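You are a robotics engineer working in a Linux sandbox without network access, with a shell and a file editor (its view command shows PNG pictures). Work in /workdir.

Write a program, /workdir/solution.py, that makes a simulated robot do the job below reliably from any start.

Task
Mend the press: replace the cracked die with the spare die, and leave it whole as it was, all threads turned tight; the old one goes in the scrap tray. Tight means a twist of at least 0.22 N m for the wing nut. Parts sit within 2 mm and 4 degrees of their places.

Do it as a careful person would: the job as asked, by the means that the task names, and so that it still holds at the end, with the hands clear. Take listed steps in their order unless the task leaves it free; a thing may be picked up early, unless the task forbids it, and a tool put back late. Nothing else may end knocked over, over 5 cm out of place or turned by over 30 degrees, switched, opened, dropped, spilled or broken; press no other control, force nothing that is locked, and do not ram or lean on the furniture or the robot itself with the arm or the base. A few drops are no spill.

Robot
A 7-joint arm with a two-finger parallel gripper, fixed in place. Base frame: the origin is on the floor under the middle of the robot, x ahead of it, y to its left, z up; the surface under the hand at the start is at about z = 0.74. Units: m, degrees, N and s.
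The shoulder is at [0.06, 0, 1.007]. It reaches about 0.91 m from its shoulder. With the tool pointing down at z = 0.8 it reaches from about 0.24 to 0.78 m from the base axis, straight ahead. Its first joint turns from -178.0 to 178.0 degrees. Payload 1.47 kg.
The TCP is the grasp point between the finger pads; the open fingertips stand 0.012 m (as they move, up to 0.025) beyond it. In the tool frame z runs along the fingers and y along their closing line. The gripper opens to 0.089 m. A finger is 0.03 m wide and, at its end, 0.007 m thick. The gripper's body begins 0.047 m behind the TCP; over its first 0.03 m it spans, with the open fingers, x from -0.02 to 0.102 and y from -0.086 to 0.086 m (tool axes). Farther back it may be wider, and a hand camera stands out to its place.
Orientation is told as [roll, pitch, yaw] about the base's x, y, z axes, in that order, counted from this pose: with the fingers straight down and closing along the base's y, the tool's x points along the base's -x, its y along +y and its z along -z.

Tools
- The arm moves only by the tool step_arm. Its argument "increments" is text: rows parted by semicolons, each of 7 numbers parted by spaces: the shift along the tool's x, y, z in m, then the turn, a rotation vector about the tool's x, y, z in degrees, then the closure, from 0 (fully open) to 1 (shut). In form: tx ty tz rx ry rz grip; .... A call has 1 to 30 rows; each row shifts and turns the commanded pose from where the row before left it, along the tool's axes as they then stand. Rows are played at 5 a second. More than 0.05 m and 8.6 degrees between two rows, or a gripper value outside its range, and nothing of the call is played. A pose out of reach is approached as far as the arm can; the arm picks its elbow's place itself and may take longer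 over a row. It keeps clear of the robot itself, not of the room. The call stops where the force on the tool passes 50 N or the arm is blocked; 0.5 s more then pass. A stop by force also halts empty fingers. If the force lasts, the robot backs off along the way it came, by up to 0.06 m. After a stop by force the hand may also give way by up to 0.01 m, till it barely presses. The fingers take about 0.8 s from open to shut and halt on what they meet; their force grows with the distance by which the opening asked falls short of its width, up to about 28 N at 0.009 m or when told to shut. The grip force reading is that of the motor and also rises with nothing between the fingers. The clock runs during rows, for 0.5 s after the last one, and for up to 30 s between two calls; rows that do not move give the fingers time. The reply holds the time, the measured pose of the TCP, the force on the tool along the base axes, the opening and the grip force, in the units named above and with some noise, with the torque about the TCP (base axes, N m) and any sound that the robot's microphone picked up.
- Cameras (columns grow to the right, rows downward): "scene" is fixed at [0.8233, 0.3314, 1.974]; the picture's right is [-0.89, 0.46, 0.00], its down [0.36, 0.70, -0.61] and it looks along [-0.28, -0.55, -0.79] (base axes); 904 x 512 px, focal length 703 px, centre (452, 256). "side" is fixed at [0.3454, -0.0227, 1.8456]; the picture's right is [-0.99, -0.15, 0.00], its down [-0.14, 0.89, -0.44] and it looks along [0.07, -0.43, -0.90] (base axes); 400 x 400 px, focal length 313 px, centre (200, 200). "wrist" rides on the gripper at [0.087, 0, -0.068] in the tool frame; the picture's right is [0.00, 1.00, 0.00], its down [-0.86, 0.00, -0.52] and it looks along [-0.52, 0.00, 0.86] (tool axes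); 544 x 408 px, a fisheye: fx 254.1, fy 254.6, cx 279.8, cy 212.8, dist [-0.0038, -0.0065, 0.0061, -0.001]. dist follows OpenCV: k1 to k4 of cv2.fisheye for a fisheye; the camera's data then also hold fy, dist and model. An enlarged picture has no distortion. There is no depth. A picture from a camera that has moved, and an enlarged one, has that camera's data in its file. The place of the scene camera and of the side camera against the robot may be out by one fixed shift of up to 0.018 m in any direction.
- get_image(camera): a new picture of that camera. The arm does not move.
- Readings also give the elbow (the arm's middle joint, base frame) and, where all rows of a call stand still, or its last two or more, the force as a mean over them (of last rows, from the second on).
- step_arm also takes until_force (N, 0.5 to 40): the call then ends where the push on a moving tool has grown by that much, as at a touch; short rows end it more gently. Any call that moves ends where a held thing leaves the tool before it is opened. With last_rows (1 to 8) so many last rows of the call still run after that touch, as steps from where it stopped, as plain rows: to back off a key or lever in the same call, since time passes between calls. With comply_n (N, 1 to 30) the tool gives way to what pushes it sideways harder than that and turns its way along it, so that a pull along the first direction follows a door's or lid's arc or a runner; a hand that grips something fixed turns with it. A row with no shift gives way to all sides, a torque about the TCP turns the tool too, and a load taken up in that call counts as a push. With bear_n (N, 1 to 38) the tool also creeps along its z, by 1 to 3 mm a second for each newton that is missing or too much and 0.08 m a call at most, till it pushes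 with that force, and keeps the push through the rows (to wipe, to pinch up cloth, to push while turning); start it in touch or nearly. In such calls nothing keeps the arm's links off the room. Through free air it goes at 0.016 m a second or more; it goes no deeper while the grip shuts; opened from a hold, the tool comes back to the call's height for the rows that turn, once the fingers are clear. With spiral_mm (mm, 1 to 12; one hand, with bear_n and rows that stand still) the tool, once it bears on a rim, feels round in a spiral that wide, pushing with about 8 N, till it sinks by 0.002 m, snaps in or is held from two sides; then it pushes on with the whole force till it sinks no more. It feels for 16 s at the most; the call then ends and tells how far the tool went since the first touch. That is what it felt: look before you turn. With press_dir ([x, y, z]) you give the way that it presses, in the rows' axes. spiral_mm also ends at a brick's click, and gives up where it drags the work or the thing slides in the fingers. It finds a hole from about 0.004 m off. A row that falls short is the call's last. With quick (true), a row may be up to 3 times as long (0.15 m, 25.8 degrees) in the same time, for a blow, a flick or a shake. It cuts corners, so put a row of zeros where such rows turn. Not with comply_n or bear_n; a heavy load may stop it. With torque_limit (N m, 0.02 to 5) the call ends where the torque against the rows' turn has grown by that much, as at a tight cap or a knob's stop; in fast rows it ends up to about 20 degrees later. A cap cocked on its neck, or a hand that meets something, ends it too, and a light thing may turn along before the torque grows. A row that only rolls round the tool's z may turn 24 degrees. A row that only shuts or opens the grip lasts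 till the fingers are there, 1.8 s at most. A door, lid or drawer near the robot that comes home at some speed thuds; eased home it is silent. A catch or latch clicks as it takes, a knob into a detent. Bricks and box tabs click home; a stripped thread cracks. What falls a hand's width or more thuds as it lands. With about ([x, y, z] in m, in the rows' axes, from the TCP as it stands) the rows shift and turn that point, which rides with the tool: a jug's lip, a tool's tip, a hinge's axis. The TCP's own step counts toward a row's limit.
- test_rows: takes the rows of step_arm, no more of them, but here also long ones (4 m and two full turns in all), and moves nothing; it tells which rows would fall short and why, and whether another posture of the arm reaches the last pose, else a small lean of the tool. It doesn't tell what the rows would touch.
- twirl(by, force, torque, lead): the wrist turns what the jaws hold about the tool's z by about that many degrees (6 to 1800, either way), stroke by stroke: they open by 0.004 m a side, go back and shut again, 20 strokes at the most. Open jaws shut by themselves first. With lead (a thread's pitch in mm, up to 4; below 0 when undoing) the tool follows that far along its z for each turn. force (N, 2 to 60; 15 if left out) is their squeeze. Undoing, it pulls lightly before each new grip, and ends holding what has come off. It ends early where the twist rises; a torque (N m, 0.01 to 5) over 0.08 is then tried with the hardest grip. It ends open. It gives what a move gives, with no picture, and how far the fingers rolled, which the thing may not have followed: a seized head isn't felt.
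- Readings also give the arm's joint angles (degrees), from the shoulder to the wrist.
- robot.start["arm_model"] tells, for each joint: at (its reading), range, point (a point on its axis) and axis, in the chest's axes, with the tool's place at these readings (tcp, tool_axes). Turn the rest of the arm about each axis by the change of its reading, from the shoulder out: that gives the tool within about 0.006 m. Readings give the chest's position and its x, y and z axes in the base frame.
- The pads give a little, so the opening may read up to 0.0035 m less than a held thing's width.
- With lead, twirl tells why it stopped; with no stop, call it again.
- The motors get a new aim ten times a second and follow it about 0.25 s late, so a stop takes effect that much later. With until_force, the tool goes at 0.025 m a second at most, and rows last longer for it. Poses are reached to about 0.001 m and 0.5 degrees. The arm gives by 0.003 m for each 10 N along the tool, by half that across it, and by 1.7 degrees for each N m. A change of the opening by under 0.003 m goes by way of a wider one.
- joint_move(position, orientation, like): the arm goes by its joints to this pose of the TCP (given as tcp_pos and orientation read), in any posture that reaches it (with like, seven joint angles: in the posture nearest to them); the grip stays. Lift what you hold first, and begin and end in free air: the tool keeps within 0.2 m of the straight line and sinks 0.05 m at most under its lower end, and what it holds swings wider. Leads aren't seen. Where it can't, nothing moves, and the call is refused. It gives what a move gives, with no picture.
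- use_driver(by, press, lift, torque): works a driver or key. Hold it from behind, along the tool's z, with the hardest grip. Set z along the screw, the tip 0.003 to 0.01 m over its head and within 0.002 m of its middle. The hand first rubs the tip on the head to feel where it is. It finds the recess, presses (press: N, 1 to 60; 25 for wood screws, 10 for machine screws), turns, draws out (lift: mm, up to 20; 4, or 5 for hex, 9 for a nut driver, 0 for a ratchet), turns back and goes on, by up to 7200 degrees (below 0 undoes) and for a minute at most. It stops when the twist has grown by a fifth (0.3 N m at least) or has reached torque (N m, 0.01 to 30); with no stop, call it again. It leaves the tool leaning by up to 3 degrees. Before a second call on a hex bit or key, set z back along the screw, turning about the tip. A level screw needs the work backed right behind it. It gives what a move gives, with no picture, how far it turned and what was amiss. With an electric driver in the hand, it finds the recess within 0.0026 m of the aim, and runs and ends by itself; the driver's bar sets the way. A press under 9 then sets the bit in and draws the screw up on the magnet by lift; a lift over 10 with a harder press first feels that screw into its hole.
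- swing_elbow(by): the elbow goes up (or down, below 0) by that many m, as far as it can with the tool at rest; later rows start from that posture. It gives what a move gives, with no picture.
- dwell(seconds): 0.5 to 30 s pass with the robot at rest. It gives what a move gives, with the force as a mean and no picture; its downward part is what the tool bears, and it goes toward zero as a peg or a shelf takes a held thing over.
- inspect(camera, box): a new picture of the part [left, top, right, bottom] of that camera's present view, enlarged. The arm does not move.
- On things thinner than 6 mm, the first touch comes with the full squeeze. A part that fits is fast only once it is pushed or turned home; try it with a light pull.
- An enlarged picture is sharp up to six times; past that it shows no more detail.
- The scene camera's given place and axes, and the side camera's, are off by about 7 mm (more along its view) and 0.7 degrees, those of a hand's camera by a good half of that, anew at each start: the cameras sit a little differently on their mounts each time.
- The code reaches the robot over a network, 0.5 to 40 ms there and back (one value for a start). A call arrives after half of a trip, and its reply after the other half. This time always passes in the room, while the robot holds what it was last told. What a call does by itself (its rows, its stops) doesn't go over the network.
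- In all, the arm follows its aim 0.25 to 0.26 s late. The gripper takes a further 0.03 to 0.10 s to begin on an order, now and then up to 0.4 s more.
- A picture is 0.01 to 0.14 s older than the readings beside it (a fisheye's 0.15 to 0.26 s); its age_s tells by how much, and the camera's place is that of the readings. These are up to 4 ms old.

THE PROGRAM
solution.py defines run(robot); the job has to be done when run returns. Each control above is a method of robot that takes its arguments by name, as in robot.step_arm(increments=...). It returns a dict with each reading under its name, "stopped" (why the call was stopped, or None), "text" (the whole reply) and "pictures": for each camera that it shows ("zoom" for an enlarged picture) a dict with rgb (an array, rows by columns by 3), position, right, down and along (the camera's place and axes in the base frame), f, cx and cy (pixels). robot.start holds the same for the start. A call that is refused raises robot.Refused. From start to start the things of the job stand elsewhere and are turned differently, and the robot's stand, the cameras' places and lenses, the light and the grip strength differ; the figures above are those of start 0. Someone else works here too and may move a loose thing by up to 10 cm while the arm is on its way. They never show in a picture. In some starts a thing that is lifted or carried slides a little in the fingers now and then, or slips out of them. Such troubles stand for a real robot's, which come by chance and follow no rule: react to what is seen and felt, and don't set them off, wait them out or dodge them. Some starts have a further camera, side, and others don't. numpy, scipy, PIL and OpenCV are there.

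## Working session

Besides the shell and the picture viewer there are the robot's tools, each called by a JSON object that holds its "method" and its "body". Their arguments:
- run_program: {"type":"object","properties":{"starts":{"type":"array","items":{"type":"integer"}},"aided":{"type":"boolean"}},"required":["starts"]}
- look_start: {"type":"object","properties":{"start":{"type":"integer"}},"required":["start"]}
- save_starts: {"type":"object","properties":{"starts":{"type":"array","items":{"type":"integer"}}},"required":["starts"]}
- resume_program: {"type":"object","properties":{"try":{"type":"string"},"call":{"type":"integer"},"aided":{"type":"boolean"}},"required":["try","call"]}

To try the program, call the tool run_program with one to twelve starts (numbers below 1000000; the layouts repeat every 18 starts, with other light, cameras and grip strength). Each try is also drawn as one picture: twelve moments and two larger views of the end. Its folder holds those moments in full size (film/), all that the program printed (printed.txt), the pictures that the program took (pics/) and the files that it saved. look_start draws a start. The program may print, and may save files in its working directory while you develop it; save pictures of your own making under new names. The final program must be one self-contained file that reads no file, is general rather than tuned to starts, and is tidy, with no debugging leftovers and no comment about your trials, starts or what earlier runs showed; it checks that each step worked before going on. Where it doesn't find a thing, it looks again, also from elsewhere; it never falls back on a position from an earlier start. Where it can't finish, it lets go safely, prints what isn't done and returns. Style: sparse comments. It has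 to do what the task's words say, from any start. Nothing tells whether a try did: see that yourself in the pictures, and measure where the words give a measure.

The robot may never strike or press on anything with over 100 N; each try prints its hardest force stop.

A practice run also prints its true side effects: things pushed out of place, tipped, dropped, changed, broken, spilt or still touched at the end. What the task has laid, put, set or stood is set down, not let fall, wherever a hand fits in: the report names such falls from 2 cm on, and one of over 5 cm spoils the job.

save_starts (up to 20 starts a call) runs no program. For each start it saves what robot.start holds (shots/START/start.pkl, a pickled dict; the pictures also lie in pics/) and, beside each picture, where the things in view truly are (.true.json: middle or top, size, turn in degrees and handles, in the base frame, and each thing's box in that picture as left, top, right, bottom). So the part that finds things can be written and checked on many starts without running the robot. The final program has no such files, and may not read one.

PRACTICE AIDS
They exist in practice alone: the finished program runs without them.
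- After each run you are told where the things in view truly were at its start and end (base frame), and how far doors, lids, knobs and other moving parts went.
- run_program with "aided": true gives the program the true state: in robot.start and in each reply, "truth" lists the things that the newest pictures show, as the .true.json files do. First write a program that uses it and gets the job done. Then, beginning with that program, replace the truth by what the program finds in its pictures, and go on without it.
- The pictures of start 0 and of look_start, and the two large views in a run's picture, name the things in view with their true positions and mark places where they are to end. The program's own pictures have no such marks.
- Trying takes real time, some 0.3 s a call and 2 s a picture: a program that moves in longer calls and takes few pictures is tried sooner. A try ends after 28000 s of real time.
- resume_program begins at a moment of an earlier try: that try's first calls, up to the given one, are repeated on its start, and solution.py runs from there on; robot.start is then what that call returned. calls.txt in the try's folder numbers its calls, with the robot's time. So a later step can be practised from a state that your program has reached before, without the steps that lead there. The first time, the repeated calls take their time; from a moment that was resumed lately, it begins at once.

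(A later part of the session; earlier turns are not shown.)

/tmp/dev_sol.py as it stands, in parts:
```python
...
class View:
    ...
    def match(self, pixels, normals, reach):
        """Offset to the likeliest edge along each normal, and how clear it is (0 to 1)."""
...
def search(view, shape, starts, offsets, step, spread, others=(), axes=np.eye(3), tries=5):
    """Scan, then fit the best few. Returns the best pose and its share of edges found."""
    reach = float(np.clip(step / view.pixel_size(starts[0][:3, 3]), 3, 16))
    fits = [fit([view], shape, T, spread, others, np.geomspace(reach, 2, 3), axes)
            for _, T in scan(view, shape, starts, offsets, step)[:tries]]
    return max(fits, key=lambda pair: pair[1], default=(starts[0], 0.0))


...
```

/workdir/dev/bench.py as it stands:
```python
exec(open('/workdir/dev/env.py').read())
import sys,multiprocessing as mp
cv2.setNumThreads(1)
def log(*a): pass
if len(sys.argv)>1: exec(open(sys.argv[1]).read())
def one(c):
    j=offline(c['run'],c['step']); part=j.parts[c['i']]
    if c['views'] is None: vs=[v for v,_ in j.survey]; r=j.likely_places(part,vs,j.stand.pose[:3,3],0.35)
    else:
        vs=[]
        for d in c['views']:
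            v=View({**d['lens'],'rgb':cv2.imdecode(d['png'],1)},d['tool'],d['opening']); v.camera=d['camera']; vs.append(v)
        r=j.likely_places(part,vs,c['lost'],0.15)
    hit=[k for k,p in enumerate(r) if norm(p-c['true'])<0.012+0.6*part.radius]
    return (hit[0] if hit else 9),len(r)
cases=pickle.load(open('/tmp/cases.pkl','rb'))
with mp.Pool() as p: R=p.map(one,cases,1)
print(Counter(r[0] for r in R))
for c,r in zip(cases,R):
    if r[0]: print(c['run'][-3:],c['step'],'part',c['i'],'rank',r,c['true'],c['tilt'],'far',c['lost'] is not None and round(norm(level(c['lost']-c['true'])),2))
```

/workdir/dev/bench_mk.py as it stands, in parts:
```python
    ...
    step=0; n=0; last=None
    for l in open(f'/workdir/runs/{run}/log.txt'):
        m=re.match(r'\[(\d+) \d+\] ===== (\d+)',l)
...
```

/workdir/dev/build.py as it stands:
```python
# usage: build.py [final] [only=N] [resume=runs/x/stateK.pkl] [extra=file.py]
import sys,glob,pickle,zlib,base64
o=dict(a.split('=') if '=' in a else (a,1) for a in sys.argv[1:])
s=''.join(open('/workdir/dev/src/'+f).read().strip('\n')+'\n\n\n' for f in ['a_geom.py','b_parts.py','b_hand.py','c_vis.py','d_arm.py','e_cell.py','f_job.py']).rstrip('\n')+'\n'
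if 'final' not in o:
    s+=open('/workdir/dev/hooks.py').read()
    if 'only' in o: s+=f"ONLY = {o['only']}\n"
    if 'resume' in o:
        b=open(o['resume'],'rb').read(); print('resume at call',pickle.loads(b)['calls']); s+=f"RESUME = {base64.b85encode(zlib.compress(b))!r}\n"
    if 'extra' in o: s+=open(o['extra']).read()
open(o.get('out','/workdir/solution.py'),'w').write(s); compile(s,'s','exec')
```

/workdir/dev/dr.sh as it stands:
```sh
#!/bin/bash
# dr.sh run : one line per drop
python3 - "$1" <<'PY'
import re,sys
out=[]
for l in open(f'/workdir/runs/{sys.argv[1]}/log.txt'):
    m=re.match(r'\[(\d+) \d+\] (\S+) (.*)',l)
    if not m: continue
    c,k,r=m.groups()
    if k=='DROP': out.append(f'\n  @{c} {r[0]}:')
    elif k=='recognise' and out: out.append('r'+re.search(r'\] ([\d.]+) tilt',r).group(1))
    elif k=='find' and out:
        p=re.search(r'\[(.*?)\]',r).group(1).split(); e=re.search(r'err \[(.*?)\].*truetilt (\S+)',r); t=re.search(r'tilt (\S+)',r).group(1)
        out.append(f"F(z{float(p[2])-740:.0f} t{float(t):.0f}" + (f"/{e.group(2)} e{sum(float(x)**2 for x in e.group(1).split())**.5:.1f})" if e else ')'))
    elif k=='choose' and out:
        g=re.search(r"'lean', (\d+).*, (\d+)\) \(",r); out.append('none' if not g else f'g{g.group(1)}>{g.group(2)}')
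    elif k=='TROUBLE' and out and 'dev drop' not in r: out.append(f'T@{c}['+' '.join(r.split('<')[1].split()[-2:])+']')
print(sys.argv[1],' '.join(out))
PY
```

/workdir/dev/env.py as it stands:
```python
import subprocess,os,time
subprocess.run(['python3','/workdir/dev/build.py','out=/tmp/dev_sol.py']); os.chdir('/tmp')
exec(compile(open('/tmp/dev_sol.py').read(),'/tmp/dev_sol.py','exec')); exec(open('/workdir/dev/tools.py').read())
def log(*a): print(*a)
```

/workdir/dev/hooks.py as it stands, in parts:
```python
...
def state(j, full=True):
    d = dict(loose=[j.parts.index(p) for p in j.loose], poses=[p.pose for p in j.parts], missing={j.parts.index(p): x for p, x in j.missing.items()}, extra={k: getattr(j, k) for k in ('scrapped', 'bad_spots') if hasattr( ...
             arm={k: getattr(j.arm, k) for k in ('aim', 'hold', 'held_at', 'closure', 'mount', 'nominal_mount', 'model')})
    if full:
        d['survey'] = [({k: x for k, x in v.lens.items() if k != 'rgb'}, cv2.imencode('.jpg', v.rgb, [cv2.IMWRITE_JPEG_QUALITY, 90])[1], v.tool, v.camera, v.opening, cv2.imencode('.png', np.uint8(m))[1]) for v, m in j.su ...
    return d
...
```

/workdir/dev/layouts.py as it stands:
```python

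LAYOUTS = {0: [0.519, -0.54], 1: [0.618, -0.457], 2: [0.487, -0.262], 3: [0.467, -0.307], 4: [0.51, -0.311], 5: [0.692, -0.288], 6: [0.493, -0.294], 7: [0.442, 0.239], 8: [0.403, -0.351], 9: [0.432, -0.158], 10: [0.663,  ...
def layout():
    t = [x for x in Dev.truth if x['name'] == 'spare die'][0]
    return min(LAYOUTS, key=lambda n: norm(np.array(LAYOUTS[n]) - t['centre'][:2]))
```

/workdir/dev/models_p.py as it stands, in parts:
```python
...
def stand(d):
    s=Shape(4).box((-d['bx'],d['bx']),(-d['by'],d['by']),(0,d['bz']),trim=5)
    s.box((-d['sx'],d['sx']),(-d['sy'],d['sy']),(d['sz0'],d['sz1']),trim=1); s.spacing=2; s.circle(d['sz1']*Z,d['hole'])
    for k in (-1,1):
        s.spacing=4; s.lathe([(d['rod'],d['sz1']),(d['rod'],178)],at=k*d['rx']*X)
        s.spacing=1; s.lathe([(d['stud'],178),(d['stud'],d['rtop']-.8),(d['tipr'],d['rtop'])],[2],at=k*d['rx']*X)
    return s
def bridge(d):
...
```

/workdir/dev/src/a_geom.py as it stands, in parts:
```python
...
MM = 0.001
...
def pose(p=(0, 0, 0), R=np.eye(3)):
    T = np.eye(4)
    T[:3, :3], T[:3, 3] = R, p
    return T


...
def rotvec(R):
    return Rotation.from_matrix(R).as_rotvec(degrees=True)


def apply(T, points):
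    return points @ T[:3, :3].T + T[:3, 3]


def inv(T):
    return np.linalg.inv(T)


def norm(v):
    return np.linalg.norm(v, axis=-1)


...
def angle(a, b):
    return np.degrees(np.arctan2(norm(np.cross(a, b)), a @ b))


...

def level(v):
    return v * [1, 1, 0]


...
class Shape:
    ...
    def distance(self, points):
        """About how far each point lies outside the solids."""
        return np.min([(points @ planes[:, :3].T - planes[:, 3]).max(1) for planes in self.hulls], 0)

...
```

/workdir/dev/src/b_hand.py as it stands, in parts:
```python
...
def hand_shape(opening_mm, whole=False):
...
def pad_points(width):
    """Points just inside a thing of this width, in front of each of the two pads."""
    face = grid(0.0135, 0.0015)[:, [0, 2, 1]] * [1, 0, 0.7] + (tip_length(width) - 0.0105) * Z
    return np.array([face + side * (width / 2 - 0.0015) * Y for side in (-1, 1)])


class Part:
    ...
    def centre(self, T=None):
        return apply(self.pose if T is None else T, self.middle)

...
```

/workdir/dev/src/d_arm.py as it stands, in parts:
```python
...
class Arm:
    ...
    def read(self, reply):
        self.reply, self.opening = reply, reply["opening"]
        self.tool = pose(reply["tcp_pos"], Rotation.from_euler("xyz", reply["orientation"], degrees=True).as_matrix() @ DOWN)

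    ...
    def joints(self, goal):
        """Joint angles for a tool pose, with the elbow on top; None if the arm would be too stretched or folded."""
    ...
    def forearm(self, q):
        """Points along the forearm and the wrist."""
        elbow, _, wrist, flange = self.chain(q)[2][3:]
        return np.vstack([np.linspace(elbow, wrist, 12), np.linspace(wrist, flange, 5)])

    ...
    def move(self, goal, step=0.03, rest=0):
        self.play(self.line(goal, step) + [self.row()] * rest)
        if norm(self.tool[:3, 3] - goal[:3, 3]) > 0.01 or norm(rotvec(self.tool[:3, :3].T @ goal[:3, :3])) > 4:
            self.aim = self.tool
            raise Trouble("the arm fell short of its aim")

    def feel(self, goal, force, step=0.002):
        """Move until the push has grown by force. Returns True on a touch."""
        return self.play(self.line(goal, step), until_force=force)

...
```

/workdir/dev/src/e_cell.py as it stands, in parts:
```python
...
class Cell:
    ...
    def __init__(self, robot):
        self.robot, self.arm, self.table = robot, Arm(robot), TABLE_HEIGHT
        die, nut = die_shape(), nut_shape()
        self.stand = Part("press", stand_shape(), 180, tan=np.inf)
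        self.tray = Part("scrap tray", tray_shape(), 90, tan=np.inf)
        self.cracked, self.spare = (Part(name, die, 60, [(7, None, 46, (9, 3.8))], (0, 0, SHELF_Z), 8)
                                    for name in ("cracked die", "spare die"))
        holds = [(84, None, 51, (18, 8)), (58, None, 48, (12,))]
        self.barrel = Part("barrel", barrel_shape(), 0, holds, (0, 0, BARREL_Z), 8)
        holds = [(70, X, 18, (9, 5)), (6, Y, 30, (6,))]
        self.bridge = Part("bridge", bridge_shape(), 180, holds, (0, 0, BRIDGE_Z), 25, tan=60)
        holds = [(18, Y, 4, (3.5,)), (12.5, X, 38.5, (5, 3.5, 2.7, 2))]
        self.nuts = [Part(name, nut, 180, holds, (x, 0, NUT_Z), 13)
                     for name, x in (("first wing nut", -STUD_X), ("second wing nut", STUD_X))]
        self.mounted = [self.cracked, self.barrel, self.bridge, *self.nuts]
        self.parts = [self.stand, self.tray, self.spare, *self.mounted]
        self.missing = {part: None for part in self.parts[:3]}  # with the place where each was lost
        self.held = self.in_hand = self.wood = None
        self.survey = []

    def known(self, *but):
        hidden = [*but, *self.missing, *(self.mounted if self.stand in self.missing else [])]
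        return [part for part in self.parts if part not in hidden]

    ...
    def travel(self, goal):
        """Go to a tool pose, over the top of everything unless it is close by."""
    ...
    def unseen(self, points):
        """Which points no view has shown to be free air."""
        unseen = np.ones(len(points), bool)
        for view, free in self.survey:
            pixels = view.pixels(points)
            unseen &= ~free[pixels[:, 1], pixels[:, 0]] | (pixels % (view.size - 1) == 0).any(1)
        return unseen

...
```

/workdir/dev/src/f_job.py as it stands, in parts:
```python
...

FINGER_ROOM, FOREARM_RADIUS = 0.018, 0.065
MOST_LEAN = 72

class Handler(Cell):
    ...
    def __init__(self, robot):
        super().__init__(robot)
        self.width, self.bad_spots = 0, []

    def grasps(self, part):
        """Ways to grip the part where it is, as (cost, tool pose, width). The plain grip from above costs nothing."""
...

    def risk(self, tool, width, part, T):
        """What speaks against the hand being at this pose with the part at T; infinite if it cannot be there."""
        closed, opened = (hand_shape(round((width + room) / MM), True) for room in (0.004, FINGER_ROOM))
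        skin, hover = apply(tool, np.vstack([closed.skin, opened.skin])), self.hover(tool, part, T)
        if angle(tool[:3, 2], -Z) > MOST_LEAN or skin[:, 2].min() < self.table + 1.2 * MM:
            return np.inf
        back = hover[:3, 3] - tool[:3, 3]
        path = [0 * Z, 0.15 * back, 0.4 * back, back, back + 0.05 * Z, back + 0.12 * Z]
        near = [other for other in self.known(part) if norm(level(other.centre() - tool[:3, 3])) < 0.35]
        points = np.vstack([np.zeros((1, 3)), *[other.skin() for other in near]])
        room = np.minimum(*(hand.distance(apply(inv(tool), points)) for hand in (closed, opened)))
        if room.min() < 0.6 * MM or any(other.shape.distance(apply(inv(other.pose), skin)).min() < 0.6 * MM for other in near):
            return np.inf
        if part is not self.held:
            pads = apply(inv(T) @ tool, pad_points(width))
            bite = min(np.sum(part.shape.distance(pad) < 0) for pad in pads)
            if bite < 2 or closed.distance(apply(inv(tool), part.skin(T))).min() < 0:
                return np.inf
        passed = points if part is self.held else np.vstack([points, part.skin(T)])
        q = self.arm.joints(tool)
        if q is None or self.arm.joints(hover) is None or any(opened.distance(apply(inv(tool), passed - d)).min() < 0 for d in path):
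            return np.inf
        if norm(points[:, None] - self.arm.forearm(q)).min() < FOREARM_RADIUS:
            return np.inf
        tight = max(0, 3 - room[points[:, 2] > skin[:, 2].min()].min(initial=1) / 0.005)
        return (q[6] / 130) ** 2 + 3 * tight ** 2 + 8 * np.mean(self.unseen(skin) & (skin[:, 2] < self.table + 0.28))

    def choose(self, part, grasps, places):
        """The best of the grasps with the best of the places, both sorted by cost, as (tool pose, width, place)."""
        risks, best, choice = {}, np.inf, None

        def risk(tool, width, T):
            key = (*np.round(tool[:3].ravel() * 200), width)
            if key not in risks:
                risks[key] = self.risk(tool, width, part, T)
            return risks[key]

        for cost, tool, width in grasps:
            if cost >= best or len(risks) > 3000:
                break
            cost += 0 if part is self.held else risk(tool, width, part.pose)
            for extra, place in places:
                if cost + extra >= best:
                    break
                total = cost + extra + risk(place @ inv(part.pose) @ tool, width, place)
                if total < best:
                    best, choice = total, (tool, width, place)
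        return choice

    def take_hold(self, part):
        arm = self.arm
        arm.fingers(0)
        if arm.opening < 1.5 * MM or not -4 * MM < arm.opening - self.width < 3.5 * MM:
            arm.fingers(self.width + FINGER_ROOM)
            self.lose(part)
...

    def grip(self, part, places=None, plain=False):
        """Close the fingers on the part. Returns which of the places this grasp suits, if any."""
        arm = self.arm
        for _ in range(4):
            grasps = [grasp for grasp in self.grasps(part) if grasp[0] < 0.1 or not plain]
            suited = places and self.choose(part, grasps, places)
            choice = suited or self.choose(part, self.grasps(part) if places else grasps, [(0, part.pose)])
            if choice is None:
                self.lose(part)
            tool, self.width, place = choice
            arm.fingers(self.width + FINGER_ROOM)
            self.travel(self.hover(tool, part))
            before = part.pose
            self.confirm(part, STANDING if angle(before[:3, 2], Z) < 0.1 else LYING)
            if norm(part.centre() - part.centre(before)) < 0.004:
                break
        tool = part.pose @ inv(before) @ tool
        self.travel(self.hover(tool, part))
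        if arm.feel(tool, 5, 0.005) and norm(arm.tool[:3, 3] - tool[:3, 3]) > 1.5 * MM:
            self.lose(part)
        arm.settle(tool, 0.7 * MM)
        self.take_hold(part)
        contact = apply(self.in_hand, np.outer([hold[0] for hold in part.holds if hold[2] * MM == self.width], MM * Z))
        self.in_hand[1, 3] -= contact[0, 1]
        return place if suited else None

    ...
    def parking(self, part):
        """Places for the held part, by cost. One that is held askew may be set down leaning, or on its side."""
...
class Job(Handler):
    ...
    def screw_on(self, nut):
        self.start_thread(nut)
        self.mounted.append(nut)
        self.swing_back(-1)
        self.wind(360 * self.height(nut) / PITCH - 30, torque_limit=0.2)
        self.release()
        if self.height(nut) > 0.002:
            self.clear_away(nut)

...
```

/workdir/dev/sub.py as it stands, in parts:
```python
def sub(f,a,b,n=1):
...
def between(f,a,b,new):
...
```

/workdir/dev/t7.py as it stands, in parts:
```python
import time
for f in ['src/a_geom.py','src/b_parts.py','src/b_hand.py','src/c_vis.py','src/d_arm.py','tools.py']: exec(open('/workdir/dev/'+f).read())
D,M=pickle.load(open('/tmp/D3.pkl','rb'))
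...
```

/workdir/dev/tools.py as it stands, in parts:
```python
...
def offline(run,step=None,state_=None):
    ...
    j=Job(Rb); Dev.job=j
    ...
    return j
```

```bash
cd /workdir/dev; cat > /tmp/e.py <<'E'
exec(open('sub.py').read())
sub('src/f_job.py','self.width, self.bad_spots = 0, []','self.width, self.bad_spots, self.bad_grips = 0, [], []')
between('src/f_job.py','    def risk(self, tool, width, part, T):','    def choose(','''    def bite(self, tool, width, part, T):
        """How much of the part lies between the pads; 0 if it is in the way of the hand."""
        if hand_shape(round(width / MM) + 4, True).distance(apply(inv(tool), part.skin(T))).min() < 0:
            return 0
        return min(np.sum(part.shape.distance(pad) < 0) for pad in apply(inv(T) @ tool, pad_points(width)))

    def risk(self, tool, width, part, T):
        """What speaks against the hand being at this pose with the part at T; infinite if it cannot be there."""
        closed, opened = (hand_shape(round((width + room) / MM), True) for room in (0.004, FINGER_ROOM))
        skin, hover = apply(tool, np.vstack([closed.skin, opened.skin])), self.hover(tool, part, T)
        if angle(tool[:3, 2], -Z) > MOST_LEAN or skin[:, 2].min() < self.table + 1.2 * MM:
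            return np.inf
        near = [other for other in self.known(part) if norm(level(other.centre() - tool[:3, 3])) < 0.4]
        points = np.vstack([np.zeros((1, 3)), *[other.skin() for other in near]])
        room = np.minimum(*(hand.distance(apply(inv(tool), points)) for hand in (closed, opened)))
        if room.min() < 0.6 * MM or any(other.shape.distance(apply(inv(other.pose), skin)).min() < 0.6 * MM for other in near):
            return np.inf
        bite, q = np.inf if part is self.held else self.bite(tool, width, part, T), self.arm.joints(tool)
        if bite < 2 or q is None or self.arm.joints(hover) is None or norm(points[:, None] - self.arm.forearm(q)).min() < FOREARM:
            return np.inf
        back, passed = hover[:3, 3] - tool[:3, 3], points if part is self.held else np.vstack([points, part.skin(T)])
        for way in (0 * Z, 0.15 * back, 0.4 * back, back, back + 0.05 * Z, back + 0.12 * Z):
            if opened.distance(apply(inv(tool), passed - way)).min() < 0:
                return np.inf
        tight = max(0, 3 - room[points[:, 2] > skin[:, 2].min()].min(initial=1) / 0.005)
        blind = np.mean(self.unseen(skin) & (skin[:, 2] < self.table + 0.28))
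        failed = sum(alike(tool, bad, 0.03, 15) for bad in self.bad_grips)
        return (q[6] / 130) ** 2 + 3 * tight ** 2 + 8 * blind + 200 * blind ** 2 + 40 * failed + max(20 - bite, 0)

''')
sub('src/f_job.py','FINGER_ROOM, FOREARM_RADIUS = 0.018, 0.065\n','FINGER_ROOM, FOREARM = 0.018, 0.065\n')
sub('src/f_job.py','''        self.travel(self.hover(tool, part))
        if arm.feel(tool, 5, 0.005)''','''        self.travel(self.hover(tool, part))
        self.bad_grips.append(tool)
        if arm.feel(tool, 5, 0.005)''')
sub('src/f_job.py','''        self.take_hold(part)
        contact =''','''        self.take_hold(part)
        self.bad_grips.pop()
        contact =''')
sub('src/a_geom.py','''def level(v):''','''def alike(A, B, distance, degrees):
    return norm(A[:3, 3] - B[:3, 3]) < distance and norm(rotvec(A[:3, :3].T @ B[:3, :3])) < degrees


def level(v):''')
sub('src/d_arm.py','if norm(self.tool[:3, 3] - goal[:3, 3]) > 0.01 or norm(rotvec(self.tool[:3, :3].T @ goal[:3, :3])) > 4:','if not alike(self.tool, goal, 0.01, 4):')
sub('src/e_cell.py','holds = [(70, X, 18, (9, 5)), (6, Y, 30, (6,))]','holds = [(70, X, 18, (9, 5)), (6, Y, 30, (6,)), (-13, None, 40.6, (6,))]')
sub('hooks.py',"('scrapped', 'bad_spots')","('scrapped', 'bad_spots', 'bad_grips')")
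E
python3 /tmp/e.py; cat > /tmp/a.py <<'E'
exec(open('/workdir/dev/env.py').read())
import re,time
def log(*a): pass
def show(j,part):
    t=time.time(); r=j.choose(part,j.grasps(part),[(0,part.pose)])
    if r is None: return print(part.name,None)
    skin=apply(r[0],hand_shape(round(r[1]*1000)+18,True).skin)
    print(part.name,'tilt',round(angle(part.pose[:3,2],Z)),'lean',round(angle(r[0][:3,2],-Z)),'askew',round(angle(r[0][:3,2],-part.pose[:3,2])),r[1],j.bite(r[0],r[1],part,part.pose),'blind',round(np.mean(j.unseen(skin)&(skin[:,2]<1.02)),2),round(time.time()-t,1),end=' ')
    j.held=part; j.in_hand=inv(r[0])@part.pose; j.width=r[1]
    r2=j.choose(part,[(0,r[0],r[1])],j.parking(part)); print('park',r2 and round(angle(r2[2][:3,2],Z))); j.held=None
j=offline('028_start145',6); show(j,j.nuts[1])
j=offline('028_start140',13); show(j,j.nuts[1])
for k in range(20,40):
    j=offline('027_start132',k)
    if j.bridge not in j.missing and angle(j.bridge.pose[:3,2],Z)>130: show(j,j.bridge); print(j.bridge.centre()); break
for n in range(138,150):
    j=offline(f'028_start{n}',3); j.mounted=[]; j.missing={p:None for p in (j.bridge,j.barrel,j.cracked,*j.nuts)}; show(j,j.spare)
E
python3 /tmp/a.py; cd ../runs; python3 - <<'E'
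import re,glob
for f in sorted(glob.glob('028_start*/log.txt'))[:5]:
    on=False; out=[]
    for l in open(f):
        if '=====' in l and 'tighten' in l: on=True; out.append('\n   '+l.split()[-3][0]+':')
        if 'FORWARD' in l or "{'seconds': 30}" in l: break
        if on and '. step_ 1 ' in l: out.append(re.search(r'M \[.*?, .*?, (.*?)\]',l).group(1))
        if on and 'twist' in l and 'None' not in l: out.append('('+l.split()[3]+')')
    print(f[4:12],*out)
E
```

```text
second wing nut tilt 50 lean 20 askew 70 0.004 5 blind 0.0 1.1 park 0
second wing nut tilt 0 lean 10 askew 10 0.0385 33 blind 0.01 0.5 park 0
bridge tilt 134 lean 32 askew 105 0.040600000000000004 77 blind 0.0 1.7 park 90
[ 0.44 -0.33  0.78]
spare die tilt 0 lean 0 askew 0 0.046 124 blind 0.05 0.7 park 0
spare die tilt 0 lean 0 askew 0 0.046 134 blind 0.0 0.8 park 0
spare die tilt 0 lean 0 askew 0 0.046 134 blind 0.0 0.6 park 0
spare die tilt 0 lean 0 askew 0 0.046 124 blind 0.02 0.8 park 0
spare die tilt 0 lean 0 askew 0 0.046 124 blind 0.03 0.8 park 0
spare die tilt 0 lean 0 askew 0 0.046 124 blind 0.01 0.9 park 0
spare die tilt 0 lean 0 askew 0 0.046 134 blind 0.02 0.8 park 0
spare die tilt 0 lean 10 askew 10 0.046 122 blind 0.0 1.5 park 0
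spare die tilt 0 lean 0 askew 0 0.046 134 blind 0.0 0.7 park 0
spare die tilt 0 lean 0 askew 0 0.046 134 blind 0.01 0.7 park 0
spare die tilt 0 lean 0 askew 0 0.046 124 blind 0.0 0.6 park 0
spare die tilt 0 lean 0 askew 0 0.046 134 blind 0.01 0.7 park 0
start138 
   s: 0.02 0.05 0.0 0.01 0.03 0.04 0.06 
   f: 0.04 0.05 0.07 0.05 0.07 0.05 0.06 
   s: 0.07 0.11 0.14 0.13 0.13 0.21 0.16 
   f: 0.13 0.23 0.15 0.3 0.29 0.27 0.42 (0.248) 
   s: 0.44 (0.248) 0.55 (0.353) 
   f: 0.53 (0.308) 0.65 (0.35)
start139 
   s: 0.0 -0.02 0.02 0.0 0.02 0.04 0.08 
   f: 0.05 0.07 0.05 0.06 0.02 0.07 0.12 
   s: 0.09 0.05 0.11 0.11 0.12 0.14 0.29 
   f: 0.1 0.17 0.26 0.3 (0.09) 0.22 0.27 0.41 (0.21) 
   s: 0.46 (0.227) 0.45 (0.312) 
   f: 0.4 (0.228) 0.43 (0.283) 0.56 (0.353)
start140
start141 
   s: 0.03 0.02 0.01 0.06 0.05 0.12 0.06 
   f: 0.05 0.03 0.03 0.04 0.1 0.04 0.11 
   s: 0.13 0.07 0.09 0.13 0.1 0.19 0.21 
   f: 0.18 0.2 0.27 0.28 0.27 0.36 (0.195) 0.43 (0.238) 
   s: 0.42 (0.272) 0.45 (0.318) 
   f: 0.53 (0.295) 0.66 (0.405)
start142 
   s: 0.03 0.03 0.03 0.06 0.03 0.02 0.08 
   f: 0.05 0.03 -0.08 0.04 0.06 0.06 0.05 
   s: 0.1 0.09 0.08 0.14 0.2 0.2 0.22 
   f: 0.2 0.2 0.3 0.3 0.34 (0.155) 0.39 (0.215) 0.34 (0.222) 
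   s: 0.51 (0.3) 0.5 (0.322) 
   f: 0.44 (0.348)
```

```bash
cd /workdir/dev
cat layouts.py x_drop.py > /tmp/x.py; cat >> /tmp/x.py <<'E'
SEED = 100
PLAN = {6:(2,'ttttt'),7:(2,'sptsp'),8:(5,'tttt'),9:(5,'stst'),10:(7,'ssssss'),11:(7,'pppppp'),12:(6,'ssssss'),13:(4,'tstp'),14:(3,'tstp'),15:(2,'sssss'),16:(7,'spspsp'),17:(6,'pspsps')}
E
python3 build.py extra=/tmp/x.py; python3 -c "print([n%18 for n in range(150,162)])"
```

```text
[6, 7, 8, 9, 10, 11, 12, 13, 14, 15, 16, 17]
```

{"method": "run_program", "body": {"starts": [150,151,152,153,154,155,156,157,158,159,160,161], "aided": true}}

```text
start 150: the program ran to its end; ended at 827 s after 385 calls; force stops 0; side effects: none; picture: runs/029_start150/film.png
truly, at the start (base frame, m): spare die middle [0.493, -0.294, 0.751], turned 43.0 degrees; brass barrel middle [0.368, -0.446, 0.862], turned -135.0 degrees; press bridge middle [0.368, -0.446, 0.936], turned -135.0 degrees; wing nut middle [0.41, -0.403, 0.929], turned -135.0 degrees; wing nut middle [0.325, -0.488, 0.929], turned -135.0 degrees; scrap tray top [0.208, -0.598, 0.744], turned -135.0 degrees
truly, at the end (base frame, m): spare die middle [0.249, -0.345, 0.763], turned 104.0 degrees; brass barrel middle [0.368, -0.446, 0.862], turned -135.0 degrees; press bridge middle [0.368, -0.446, 0.936], turned -135.0 degrees; wing nut middle [0.41, -0.403, 0.929], turned -135.0 degrees; wing nut middle [0.325, -0.488, 0.929], turned -135.0 degrees; scrap tray top [0.208, -0.598, 0.744], turned -135.0 degrees; press stand middle [0.368, -0.446, 0.836], turned -135.0 degrees; leaflet middle [0.772, -0.443, 0.873], turned -119.0 degrees; scrap tray middle [0.208, -0.598, 0.755], turned -135.0 degrees
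FAILED step 9 Abort('the spare die was not found') 385 826.7

start 151: the program ran to its end; ended at 1306 s after 615 calls; force stops 0; side effects: none; picture: runs/029_start151/film.png
truly, at the start (base frame, m): spare die middle [0.442, 0.239, 0.751], turned -84.0 degrees; brass barrel middle [0.525, 0.045, 0.862], turned -90.0 degrees; press bridge middle [0.525, 0.045, 0.936], turned -90.0 degrees; wing nut middle [0.525, 0.105, 0.929], turned -90.0 degrees; wing nut middle [0.525, -0.015, 0.929], turned -90.0 degrees; scrap tray top [0.52, -0.175, 0.744], turned -90.0 degrees; press stand middle [0.525, 0.045, 0.836], turned -90.0 degrees
truly, at the end (base frame, m): spare die middle [0.447, 0.052, 0.752], turned -43.0 degrees; brass barrel middle [0.525, 0.045, 0.862], turned -90.0 degrees; press bridge middle [0.525, 0.045, 0.936], turned -90.0 degrees; wing nut middle [0.525, 0.105, 0.929], turned -90.0 degrees; wing nut middle [0.525, -0.015, 0.929], turned -90.0 degrees; scrap tray top [0.52, -0.175, 0.744], turned -90.0 degrees; press stand middle [0.525, 0.045, 0.836], turned -90.0 degrees; scrap tray middle [0.52, -0.175, 0.755], turned -90.0 degrees
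FAILED step 56 Abort('limit') 615 1306.5

start 152: the program ran to its end; ended at 746 s after 408 calls; force stops 0; side effects: none; picture: runs/029_start152/film.png
truly, at the start (base frame, m): spare die middle [0.403, -0.351, 0.751], turned 33.0 degrees; brass barrel middle [0.332, -0.481, 0.862], turned -135.0 degrees; press bridge middle [0.332, -0.481, 0.936], turned -135.0 degrees; wing nut middle [0.375, -0.438, 0.929], turned -135.0 degrees; wing nut middle [0.29, -0.523, 0.929], turned -135.0 degrees; scrap tray top [0.173, -0.633, 0.744], turned -135.0 degrees; press stand middle [0.332, -0.481, 0.836], turned -135.0 degrees
truly, at the end (base frame, m): spare die middle [0.403, -0.351, 0.751], turned 33.0 degrees; brass barrel middle [0.331, -0.48, 0.862], turned -135.0 degrees; press bridge middle [0.426, -0.159, 0.788], turned -27.0 degrees; wing nut middle [0.211, -0.37, 0.751], turned -85.0 degrees; wing nut middle [0.272, -0.311, 0.751], turned -60.0 degrees; cracked die middle [0.331, -0.48, 0.815], turned -135.0 degrees; scrap tray top [0.173, -0.633, 0.744], turned -135.0 degrees; press stand middle [0.331, -0.48, 0.836], turned -135.0 degrees
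FAILED step 16 Abort('plan done') 408 743.1

start 153: the program ran to its end; ended at 1255 s after 564 calls; force stops 0; side effects: none; picture: runs/029_start153/film.png
truly, at the start (base frame, m): spare die middle [0.432, -0.158, 0.751], turned -45.0 degrees; brass barrel middle [0.403, -0.41, 0.862], turned -135.0 degrees; press bridge middle [0.403, -0.41, 0.936], turned -135.0 degrees; wing nut middle [0.445, -0.368, 0.929], turned -135.0 degrees; wing nut middle [0.361, -0.453, 0.929], turned -135.0 degrees; scrap tray top [0.244, -0.562, 0.744], turned -135.0 degrees; press stand middle [0.403, -0.41, 0.836], turned -135.0 degrees
truly, at the end (base frame, m): spare die middle [0.432, -0.158, 0.751], turned -45.0 degrees; brass barrel middle [0.402, -0.41, 0.862], turned -135.0 degrees; press bridge middle [0.143, -0.371, 0.788], turned 120.0 degrees; wing nut middle [0.326, -0.263, 0.751], turned -38.0 degrees; wing nut middle [0.544, -0.271, 0.751], turned -30.0 degrees; scrap tray top [0.244, -0.562, 0.744], turned -135.0 degrees; scrap tray middle [0.244, -0.562, 0.755], turned -135.0 degrees; press stand middle [0.402, -0.41, 0.836], turned -135.0 degrees
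FAILED step 23 Abort('plan done') 564 1255.2

start 154: the program ran to its end; ended at 1301 s after 760 calls; force stops 0; side effects: none; picture: runs/029_start154/film.png
truly, at the start (base frame, m): spare die middle [0.663, -0.32, 0.751], turned 6.0 degrees; brass barrel middle [0.474, -0.481, 0.862], turned -135.0 degrees; press bridge middle [0.474, -0.481, 0.936], turned -135.0 degrees; wing nut middle [0.516, -0.439, 0.929], turned -135.0 degrees; wing nut middle [0.431, -0.523, 0.929], turned -135.0 degrees; scrap tray top [0.315, -0.633, 0.744], turned -135.0 degrees
truly, at the end (base frame, m): spare die middle [0.663, -0.32, 0.751], turned 6.0 degrees; brass barrel middle [0.474, -0.481, 0.862], turned -135.0 degrees; press bridge middle [0.474, -0.481, 0.937], turned -135.0 degrees; wing nut middle [0.449, -0.383, 0.751], turned 128.0 degrees; wing nut middle [0.431, -0.523, 0.929], turned -135.0 degrees; scrap tray top [0.315, -0.633, 0.744], turned -135.0 degrees; press stand middle [0.474, -0.481, 0.836], turned -135.0 degrees
FAILED step 164 Abort('limit') 760 1301.1

start 155: the program ran to its end; ended at 1307 s after 554 calls; force stops 0; side effects: none; picture: runs/029_start155/film.png
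truly, at the start (base frame, m): spare die middle [0.534, -0.37, 0.751], turned 57.0 degrees; brass barrel middle [0.438, -0.516, 0.862], turned -135.0 degrees; press bridge middle [0.438, -0.516, 0.936], turned -135.0 degrees; wing nut middle [0.481, -0.474, 0.929], turned -135.0 degrees; wing nut middle [0.396, -0.559, 0.929], turned -135.0 degrees; scrap tray top [0.279, -0.668, 0.744], turned -135.0 degrees
truly, at the end (base frame, m): spare die middle [0.534, -0.37, 0.751], turned 57.0 degrees; brass barrel middle [0.438, -0.516, 0.862], turned -135.0 degrees; press bridge middle [0.438, -0.516, 0.937], turned -135.0 degrees; wing nut middle [0.491, -0.447, 0.759], turned -121.0 degrees; wing nut middle [0.396, -0.558, 0.929], turned -135.0 degrees; scrap tray top [0.279, -0.668, 0.744], turned -135.0 degrees; press stand middle [0.438, -0.516, 0.836], turned -135.0 degrees; scrap tray middle [0.279, -0.668, 0.755], turned -135.0 degrees
FAILED step 46 Abort('limit') 554 1306.9

start 156: the program ran to its end; ended at 1345 s after 582 calls; force stops 0; side effects: none; picture: runs/029_start156/film.png
truly, at the start (base frame, m): spare die middle [0.626, -0.361, 0.751], turned -174.0 degrees; brass barrel middle [0.403, -0.41, 0.862], turned -135.0 degrees; press bridge middle [0.403, -0.41, 0.936], turned -135.0 degrees; wing nut middle [0.445, -0.368, 0.929], turned -135.0 degrees; wing nut middle [0.361, -0.453, 0.929], turned -135.0 degrees; scrap tray top [0.244, -0.562, 0.744], turned -135.0 degrees
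truly, at the end (base frame, m): spare die middle [0.626, -0.361, 0.751], turned -174.0 degrees; brass barrel middle [0.403, -0.41, 0.862], turned -135.0 degrees; press bridge middle [0.403, -0.41, 0.936], turned -135.0 degrees; wing nut middle [0.283, -0.301, 0.751], turned -89.0 degrees; wing nut middle [0.563, -0.518, 0.749], turned -159.0 degrees; scrap tray top [0.244, -0.562, 0.744], turned -135.0 degrees; press stand middle [0.403, -0.41, 0.836], turned -135.0 degrees; scrap tray middle [0.244, -0.562, 0.755], turned -135.0 degrees
FAILED step 42 Abort('limit') 582 1329.5

start 157: the program ran to its end; ended at 691 s after 393 calls; force stops 0; side effects: none; picture: runs/029_start157/film.png
truly, at the start (base frame, m): spare die middle [0.582, -0.272, 0.751], turned -110.0 degrees; brass barrel middle [0.438, -0.375, 0.862], turned -135.0 degrees; press bridge middle [0.438, -0.375, 0.936], turned -135.0 degrees; wing nut middle [0.481, -0.332, 0.929], turned -135.0 degrees; wing nut middle [0.396, -0.417, 0.929], turned -135.0 degrees; scrap tray top [0.279, -0.527, 0.744], turned -135.0 degrees
truly, at the end (base frame, m): spare die middle [0.582, -0.272, 0.751], turned -110.0 degrees; brass barrel middle [0.248, -0.325, 0.784], turned 54.0 degrees; press bridge middle [0.507, -0.135, 0.788], turned -120.0 degrees; wing nut middle [0.318, -0.266, 0.751], turned 0.0 degrees; wing nut middle [0.378, -0.205, 0.751], turned -30.0 degrees; cracked die middle [0.438, -0.374, 0.815], turned -135.0 degrees; scrap tray top [0.278, -0.527, 0.744], turned -135.0 degrees; scrap tray middle [0.278, -0.527, 0.755], turned -135.0 degrees; press stand middle [0.438, -0.374, 0.836], turned -135.0 degrees
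FAILED step 16 Abort('plan done') 393 691.4

start 158: the program ran to its end; ended at 958 s after 542 calls; force stops 0; side effects: none; picture: runs/029_start158/film.png
truly, at the start (base frame, m): spare die middle [0.517, -0.319, 0.751], turned 18.0 degrees; brass barrel middle [0.438, -0.446, 0.862], turned -135.0 degrees; press bridge middle [0.438, -0.446, 0.936], turned -135.0 degrees; wing nut middle [0.481, -0.403, 0.929], turned -135.0 degrees; wing nut middle [0.396, -0.488, 0.929], turned -135.0 degrees; scrap tray top [0.279, -0.598, 0.744], turned -135.0 degrees
truly, at the end (base frame, m): spare die middle [0.517, -0.319, 0.751], turned 18.0 degrees; brass barrel middle [0.368, -0.325, 0.784], turned -119.0 degrees; press bridge middle [0.228, -0.395, 0.788], turned -180.0 degrees; wing nut middle [0.32, -0.336, 0.751], turned -60.0 degrees; wing nut middle [0.368, -0.29, 0.751], turned -24.0 degrees; cracked die middle [0.28, -0.596, 0.755], turned 120.0 degrees; scrap tray top [0.279, -0.598, 0.744], turned -135.0 degrees; scrap tray middle [0.279, -0.598, 0.755], turned -135.0 degrees; press stand middle [0.438, -0.445, 0.836], turned -135.0 degrees
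FAILED step 22 Abort('plan done') 542 958.4

start 159: the program ran to its end; ended at 674 s after 304 calls; force stops 0; side effects: press die on the floor; picture: runs/029_start159/film.png
truly, at the start (base frame, m): spare die middle [0.165, -0.377, 0.751], turned -139.0 degrees; brass barrel middle [0.368, -0.516, 0.862], turned -135.0 degrees; press bridge middle [0.368, -0.516, 0.936], turned -135.0 degrees; wing nut middle [0.41, -0.474, 0.929], turned -135.0 degrees; wing nut middle [0.325, -0.559, 0.929], turned -135.0 degrees; scrap tray top [0.208, -0.668, 0.744], turned -135.0 degrees
truly, at the end (base frame, m): spare die middle [-1.498, -0.738, 0.023], turned 36.0 degrees; brass barrel middle [0.368, -0.516, 0.862], turned -135.0 degrees; press bridge middle [0.368, -0.516, 0.936], turned -135.0 degrees; wing nut middle [0.41, -0.474, 0.929], turned -135.0 degrees; wing nut middle [0.325, -0.559, 0.929], turned -135.0 degrees; scrap tray top [0.208, -0.668, 0.744], turned -135.0 degrees; press stand middle [0.368, -0.516, 0.836], turned -135.0 degrees; leaflet middle [0.699, -0.552, 0.873], turned -145.0 degrees
FAILED step 5 Abort('the spare die was not found') 304 673.5

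start 160: the program ran to its end; ended at 1313 s after 580 calls; force stops 0; side effects: none; picture: runs/029_start160/film.png
truly, at the start (base frame, m): spare die middle [0.438, -0.119, 0.751], turned 55.0 degrees; brass barrel middle [0.438, -0.375, 0.862], turned -135.0 degrees; press bridge middle [0.438, -0.375, 0.936], turned -135.0 degrees; wing nut middle [0.481, -0.332, 0.929], turned -135.0 degrees; wing nut middle [0.396, -0.417, 0.929], turned -135.0 degrees; scrap tray top [0.279, -0.527, 0.744], turned -135.0 degrees; press stand middle [0.438, -0.375, 0.836], turned -135.0 degrees
truly, at the end (base frame, m): spare die middle [0.438, -0.119, 0.751], turned 55.0 degrees; brass barrel middle [0.438, -0.374, 0.862], turned -135.0 degrees; press bridge middle [0.438, -0.374, 0.937], turned -135.0 degrees; wing nut middle [0.334, -0.261, 0.749], turned 49.0 degrees; wing nut middle [0.396, -0.417, 0.929], turned -135.0 degrees; cracked die middle [0.438, -0.374, 0.815], turned -135.0 degrees; scrap tray top [0.279, -0.527, 0.744], turned -135.0 degrees; press stand middle [0.438, -0.374, 0.836], turned -135.0 degrees; scrap tray middle [0.279, -0.527, 0.755], turned -135.0 degrees
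FAILED step 43 Abort('limit') 580 1313.5

start 161: the program ran to its end; ended at 1095 s after 454 calls; force stops 0; side effects: press nut on the floor; picture: runs/029_start161/film.png
truly, at the start (base frame, m): spare die middle [0.282, -0.371, 0.751], turned 62.0 degrees; brass barrel middle [0.332, -0.552, 0.862], turned -135.0 degrees; press bridge middle [0.332, -0.552, 0.936], turned -135.0 degrees; wing nut middle [0.375, -0.509, 0.929], turned -135.0 degrees; wing nut middle [0.29, -0.594, 0.929], turned -135.0 degrees; cracked die middle [0.332, -0.552, 0.815], turned -135.0 degrees; scrap tray top [0.173, -0.704, 0.744], turned -135.0 degrees
truly, at the end (base frame, m): spare die middle [0.282, -0.371, 0.751], turned 62.0 degrees; brass barrel middle [0.332, -0.551, 0.862], turned -135.0 degrees; press bridge middle [0.332, -0.551, 0.936], turned -136.0 degrees; wing nut middle [0.192, -0.46, 0.751], turned -60.0 degrees; wing nut middle [0.204, -0.199, 0.011], turned 41.0 degrees; cracked die middle [0.332, -0.551, 0.815], turned -135.0 degrees; scrap tray top [0.173, -0.704, 0.744], turned -135.0 degrees; scrap tray middle [0.173, -0.704, 0.755], turned -135.0 degrees; press stand middle [0.332, -0.551, 0.836], turned -135.0 degrees
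FAILED step 6 Abort('the first wing nut was not found') 454 1095.2
```

```bash
cd /workdir/dev; for n in $(seq 150 161); do ./dr.sh 029_start$n | cut -c1-330; done
```

```text
029_start150 
  @52 t: r0.83 F(z11 t180/180 e0.9) g40>180 T@89[confirm lose] r0.8 F(z11 t179/180 e0.9) g40>179 g41>90 T@136[confirm lose] r0.48 r0.07 r0 r0 r0.09 r0.08 r0.2 r0.26 r0.37 r0.07 r0.35 r0.31 r0.27 r0.1 r0.31 r0.3 r0.2 r0.25 r0.11 T@385[find]
029_start151 
  @85 p: r0.75 F(z11 t0/3 e1.2) none T@109[grip lose] r0.78 F(z11 t0/3 e1.2) none T@130[grip lose] r0.8 F(z11 t0/3 e1.2) none T@151[grip lose] r0.8 F(z11 t0/3 e1.2) none T@172[grip lose] r0.77 F(z11 t0/3 e1.1) none T@193[grip lose] r0.79 F(z11 t0/3 e1.2) none T@214[grip lose] r0.77 F(z11 t0/3 e1.2) none T@235[grip lose] r0.79 F(
029_start152 
  @204 t: r0.75 F(z49 t0/0 e0.7) g10>0 
  @242 t: r0.71 F(z49 t0/0 e0.6) g0>0 
  @279 t: r0.61 F(z38 t66/66 e1.1) g17>66 g17>16 T@329[confirm lose] r0.62 F(z38 t66/66 e0.9) g30>66 g29>0 g30>0 
  @383 t: r0.78 F(z49 t0/0 e0.7)
029_start153 
  @207 s: r0.23 r0.22 r0.18 r0.24 r0.12 r0.66 F(z40 t136/136 e1.5) g70>136 g70>16 g10>0 T@331[set_down travel] g10>0 g10>0 T@353[play check_hold] T@355[feel play] r0.61 F(z38 t66/66 e0.9) g30>66 T@382[grip lose] r0.62 F(z38 t66/66 e0.9) g9>66 g8>0 T@418[set_down set_down] g50>0 T@422[travel jump] r0.64 F(z38 t66/66 e1.0) g10>66 
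  @520 t: r0.62 F(z38 t67/66 e1.0) g30>67 g29>0
029_start154 
  @112 s: r0.71 F(z9 t91/90 e0.6) g40>91 g40>8 g0>0 
  @168 s: r0.65 F(z8 t126/124 e0.6) g20>126 g18>120 T@219[confirm lose] r0.7 F(z8 t123/124 e0.4) g60>123 g61>24 g0>0 
  @271 s: r0.7 F(z11 t179/180 e0.2) g40>179 g40>90 T@321[confirm lose] r0.66 F(z8 t121/124 e0.7) g60>121 g62>24 g0>0 
  @375 s: r0.15 r0.75 F(z82 t1/0 e1.2) g70>1 g70>0 T@419[jump move] g33>0 T@422[jump move] g31>0 T@426[jump move] g32>0 T@429[jump move] g36>0 g0>0 
  @455 s: r0.68 F(z11 t0/0 e0.6) g20>0 T@480[grip travel] g20>0 T@483[grip travel] g20>0 T@486[grip travel] g20>0 T@489[grip travel] g20>0 T@491[grip travel] g20>0 T@493[grip travel] g20>0 T@495[grip travel] g20>0 T@497[grip travel] g20>0 T@499[grip travel] g20>0 T@501[grip travel] g20>0 T@503[grip travel] g20>0 T@505[grip trave
029_start155 
  @108 p: r0.71 F(z17 t93/90 e1.8) none T@132[grip lose] r0.68 F(z18 t93/90 e1.6) none T@153[grip lose] r0.71 F(z18 t91/90 e1.2) none T@174[grip lose] r0.7 F(z18 t93/90 e1.1) none T@195[grip lose] r0.72 F(z17 t91/90 e1.6) none T@216[grip lose] r0.7 F(z18 t92/90 e1.1) none T@237[grip lose] r0.69 F(z18 t92/90 e1.1) none T@258[grip
029_start156 
  @189 s: r0.3 r0.65 F(z9 t90/90 e0.6) none T@222[grip lose] r0.65 F(z9 t90/90 e0.6) none T@242[grip lose] r0.66 F(z9 t90/90 e0.5) none T@262[grip lose] r0.66 F(z9 t90/90 e0.7) none T@282[grip lose] r0.65 F(z9 t90/90 e0.5) none T@302[grip lose] r0.66 F(z9 t90/90 e0.5) none T@322[grip lose] r0.65 F(z9 t90/90 e0.7) none T@342[grip
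029_start157 
  @228 t: r0.86 F(z44 t0/0 e0.5) g0>0 
  @265 s: r0.69 F(z26 t91/91 e0.3) g31>91 g31>0 g0>0 T@317[move play] r0.85 F(z44 t0/0 e0.6) g0>0 
  @350 p: r0.72 F(z26 t92/91 e0.7) g50>91 g50>0
029_start158 
  @246 t: r0.76 F(z11 t179/180 e0.7) g40>179 g39>90 T@297[confirm lose] r0.57 F(z23 t90/90 e1.0) g21>90 g21>8 g0>0 
  @353 s: r0.8 F(z81 t30/30 e1.2) g4>30 g4>0 g0>0 
  @414 t: r0.78 F(z11 t0/0 e0.5) g0>0 
  @452 p: r0.72 F(z17 t161/162 e0.4) g10>161 g10>90 T@501[confirm lose] r0.51 F(z23 t90/90 e0.8) g31>90 g30>8
029_start159 
  @52 s: r0.13 r0.13 r0.3 r0 r0.28 r0.24 r0.24 r0.39 r0.42 r0.05 r0.26 r0.37 r0.06 r0 r0.42 r0.36 r0.11 r0.16 r0.25 T@304[find]
029_start160 
  @106 s: r0.29 r0.73 F(z8 t92/90 e1.1) g30>92 g30>90 T@165[confirm lose] r0.7 F(z9 t89/90 e0.8) g40>89 g40>8 g0>0 
  @218 p: r0.67 F(z8 t96/90 e1.4) none T@242[grip lose] r0.67 F(z8 t92/90 e1.0) none T@263[grip lose] r0.67 F(z8 t92/90 e0.9) none T@284[grip lose] r0.68 F(z8 t92/90 e0.9) none T@305[grip lose] r0.67 F(z8 t93/90 e1.0) none T@326[grip lose] r0.68 F(z8 t92/90 e0.9) none T@347[grip lose] r0.69 F(z8 t93/90 e0.9) none T@368[grip lose
029_start161 
  @187 p: r0.21 r0.39 r0.27 r0.26 r0.47 r0.18 r0.22 r0.2 r0.15 r0.33 r0.33 r0.26 r0.18 r0.28 r0.34 r0.27 r0.27 r0.25 r0.26 r0.3 r0.26 T@454[find]
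```

```bash
cd /workdir/dev; cat > /tmp/a.py <<'E'
exec(open('/workdir/dev/env.py').read())
import re,time,inspect
def log(*a): pass
src=open('/workdir/dev/src/f_job.py').read()
body=src[src.index('    def risk('):src.index('    def choose(')]
n=[0]
def rep(m): n[0]+=1; return f'return -{n[0]}'
body=re.sub('return np.inf',rep,body).replace('def risk','def why').replace("if bite < 2 or q is None or self.arm.joints(hover) is None or norm","if bite<2: return -10\n        if q is None: return -11\n        if self.arm.joints(hover) is None: return -12\n        if norm")
exec('class W:\n'+body); Job.why=W.why
def last(run):
    s=[(int(m.group(1)),m.group(2),m.group(3)) for l in open(f'/workdir/runs/{run}/log.txt') if (m:=re.match(r'\[\d+ \d+\] ===== (\d+) (\S+) (.*)',l))]
    k,_,name=[x for x in s if x[1]=='clear_away'][-1]; j=offline(run,k); return j,[p for p in j.parts if p.name==name][0]
if __name__=='__main__':
  for n_ in (151,155,156,160):
    j,p=last(f'029_start{n_}')
    print(n_,p.name,apply(inv(j.stand.pose),p.centre())*1000,'axis',inv(j.stand.pose)[:3,:3]@p.pose[:3,2],'out',norm(level(p.centre()-j.arm.shoulder)).round(2))
    for k in range(2):
        G=j.grasps(p); w=[j.why(t,wd,p,p.pose) for c,t,wd in G]
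        print('  ',len(G),sorted(Counter(int(x) if x<0 else 0 for x in w).items()))
        j.missing.update({x:None for x in (j.bridge,j.barrel,*j.nuts) if x is not p})
E
cp /tmp/a.py why.py; python3 /tmp/a.py
```

```text
151 spare die [ 6.86 78.93 11.  ] axis [0. 0. 1.] out 0.39
   4320 [(-12, 3), (-11, 277), (-2, 1973), (-1, 2064), (0, 3)]
   4320 [(-12, 5), (-11, 411), (-2, 1795), (-1, 2064), (0, 45)]
155 second wing nut [86.58 10.82 18.29] axis [-0.23  0.97 -0.04] out 0.62
   720 [(-11, 1), (-2, 417), (-1, 300), (0, 2)]
   720 [(-11, 1), (-2, 417), (-1, 300), (0, 2)]
156 first wing nut [  36.31 -189.78    8.74] axis [ 0.4   0.92 -0.  ] out 0.72
   720 [(-11, 18), (-10, 93), (-3, 22), (-2, 7), (-1, 580)]
   720 [(-11, 18), (-10, 96), (-3, 11), (-2, 3), (-1, 580), (0, 12)]
160 second wing nut [  7.39 153.57   7.87] axis [-0.05  0.99 -0.11] out 0.38
   720 [(-11, 12), (-10, 61), (-4, 3), (-2, 30), (-1, 614)]
   720 [(-11, 13), (-10, 67), (-2, 23), (-1, 614), (0, 3)]
```

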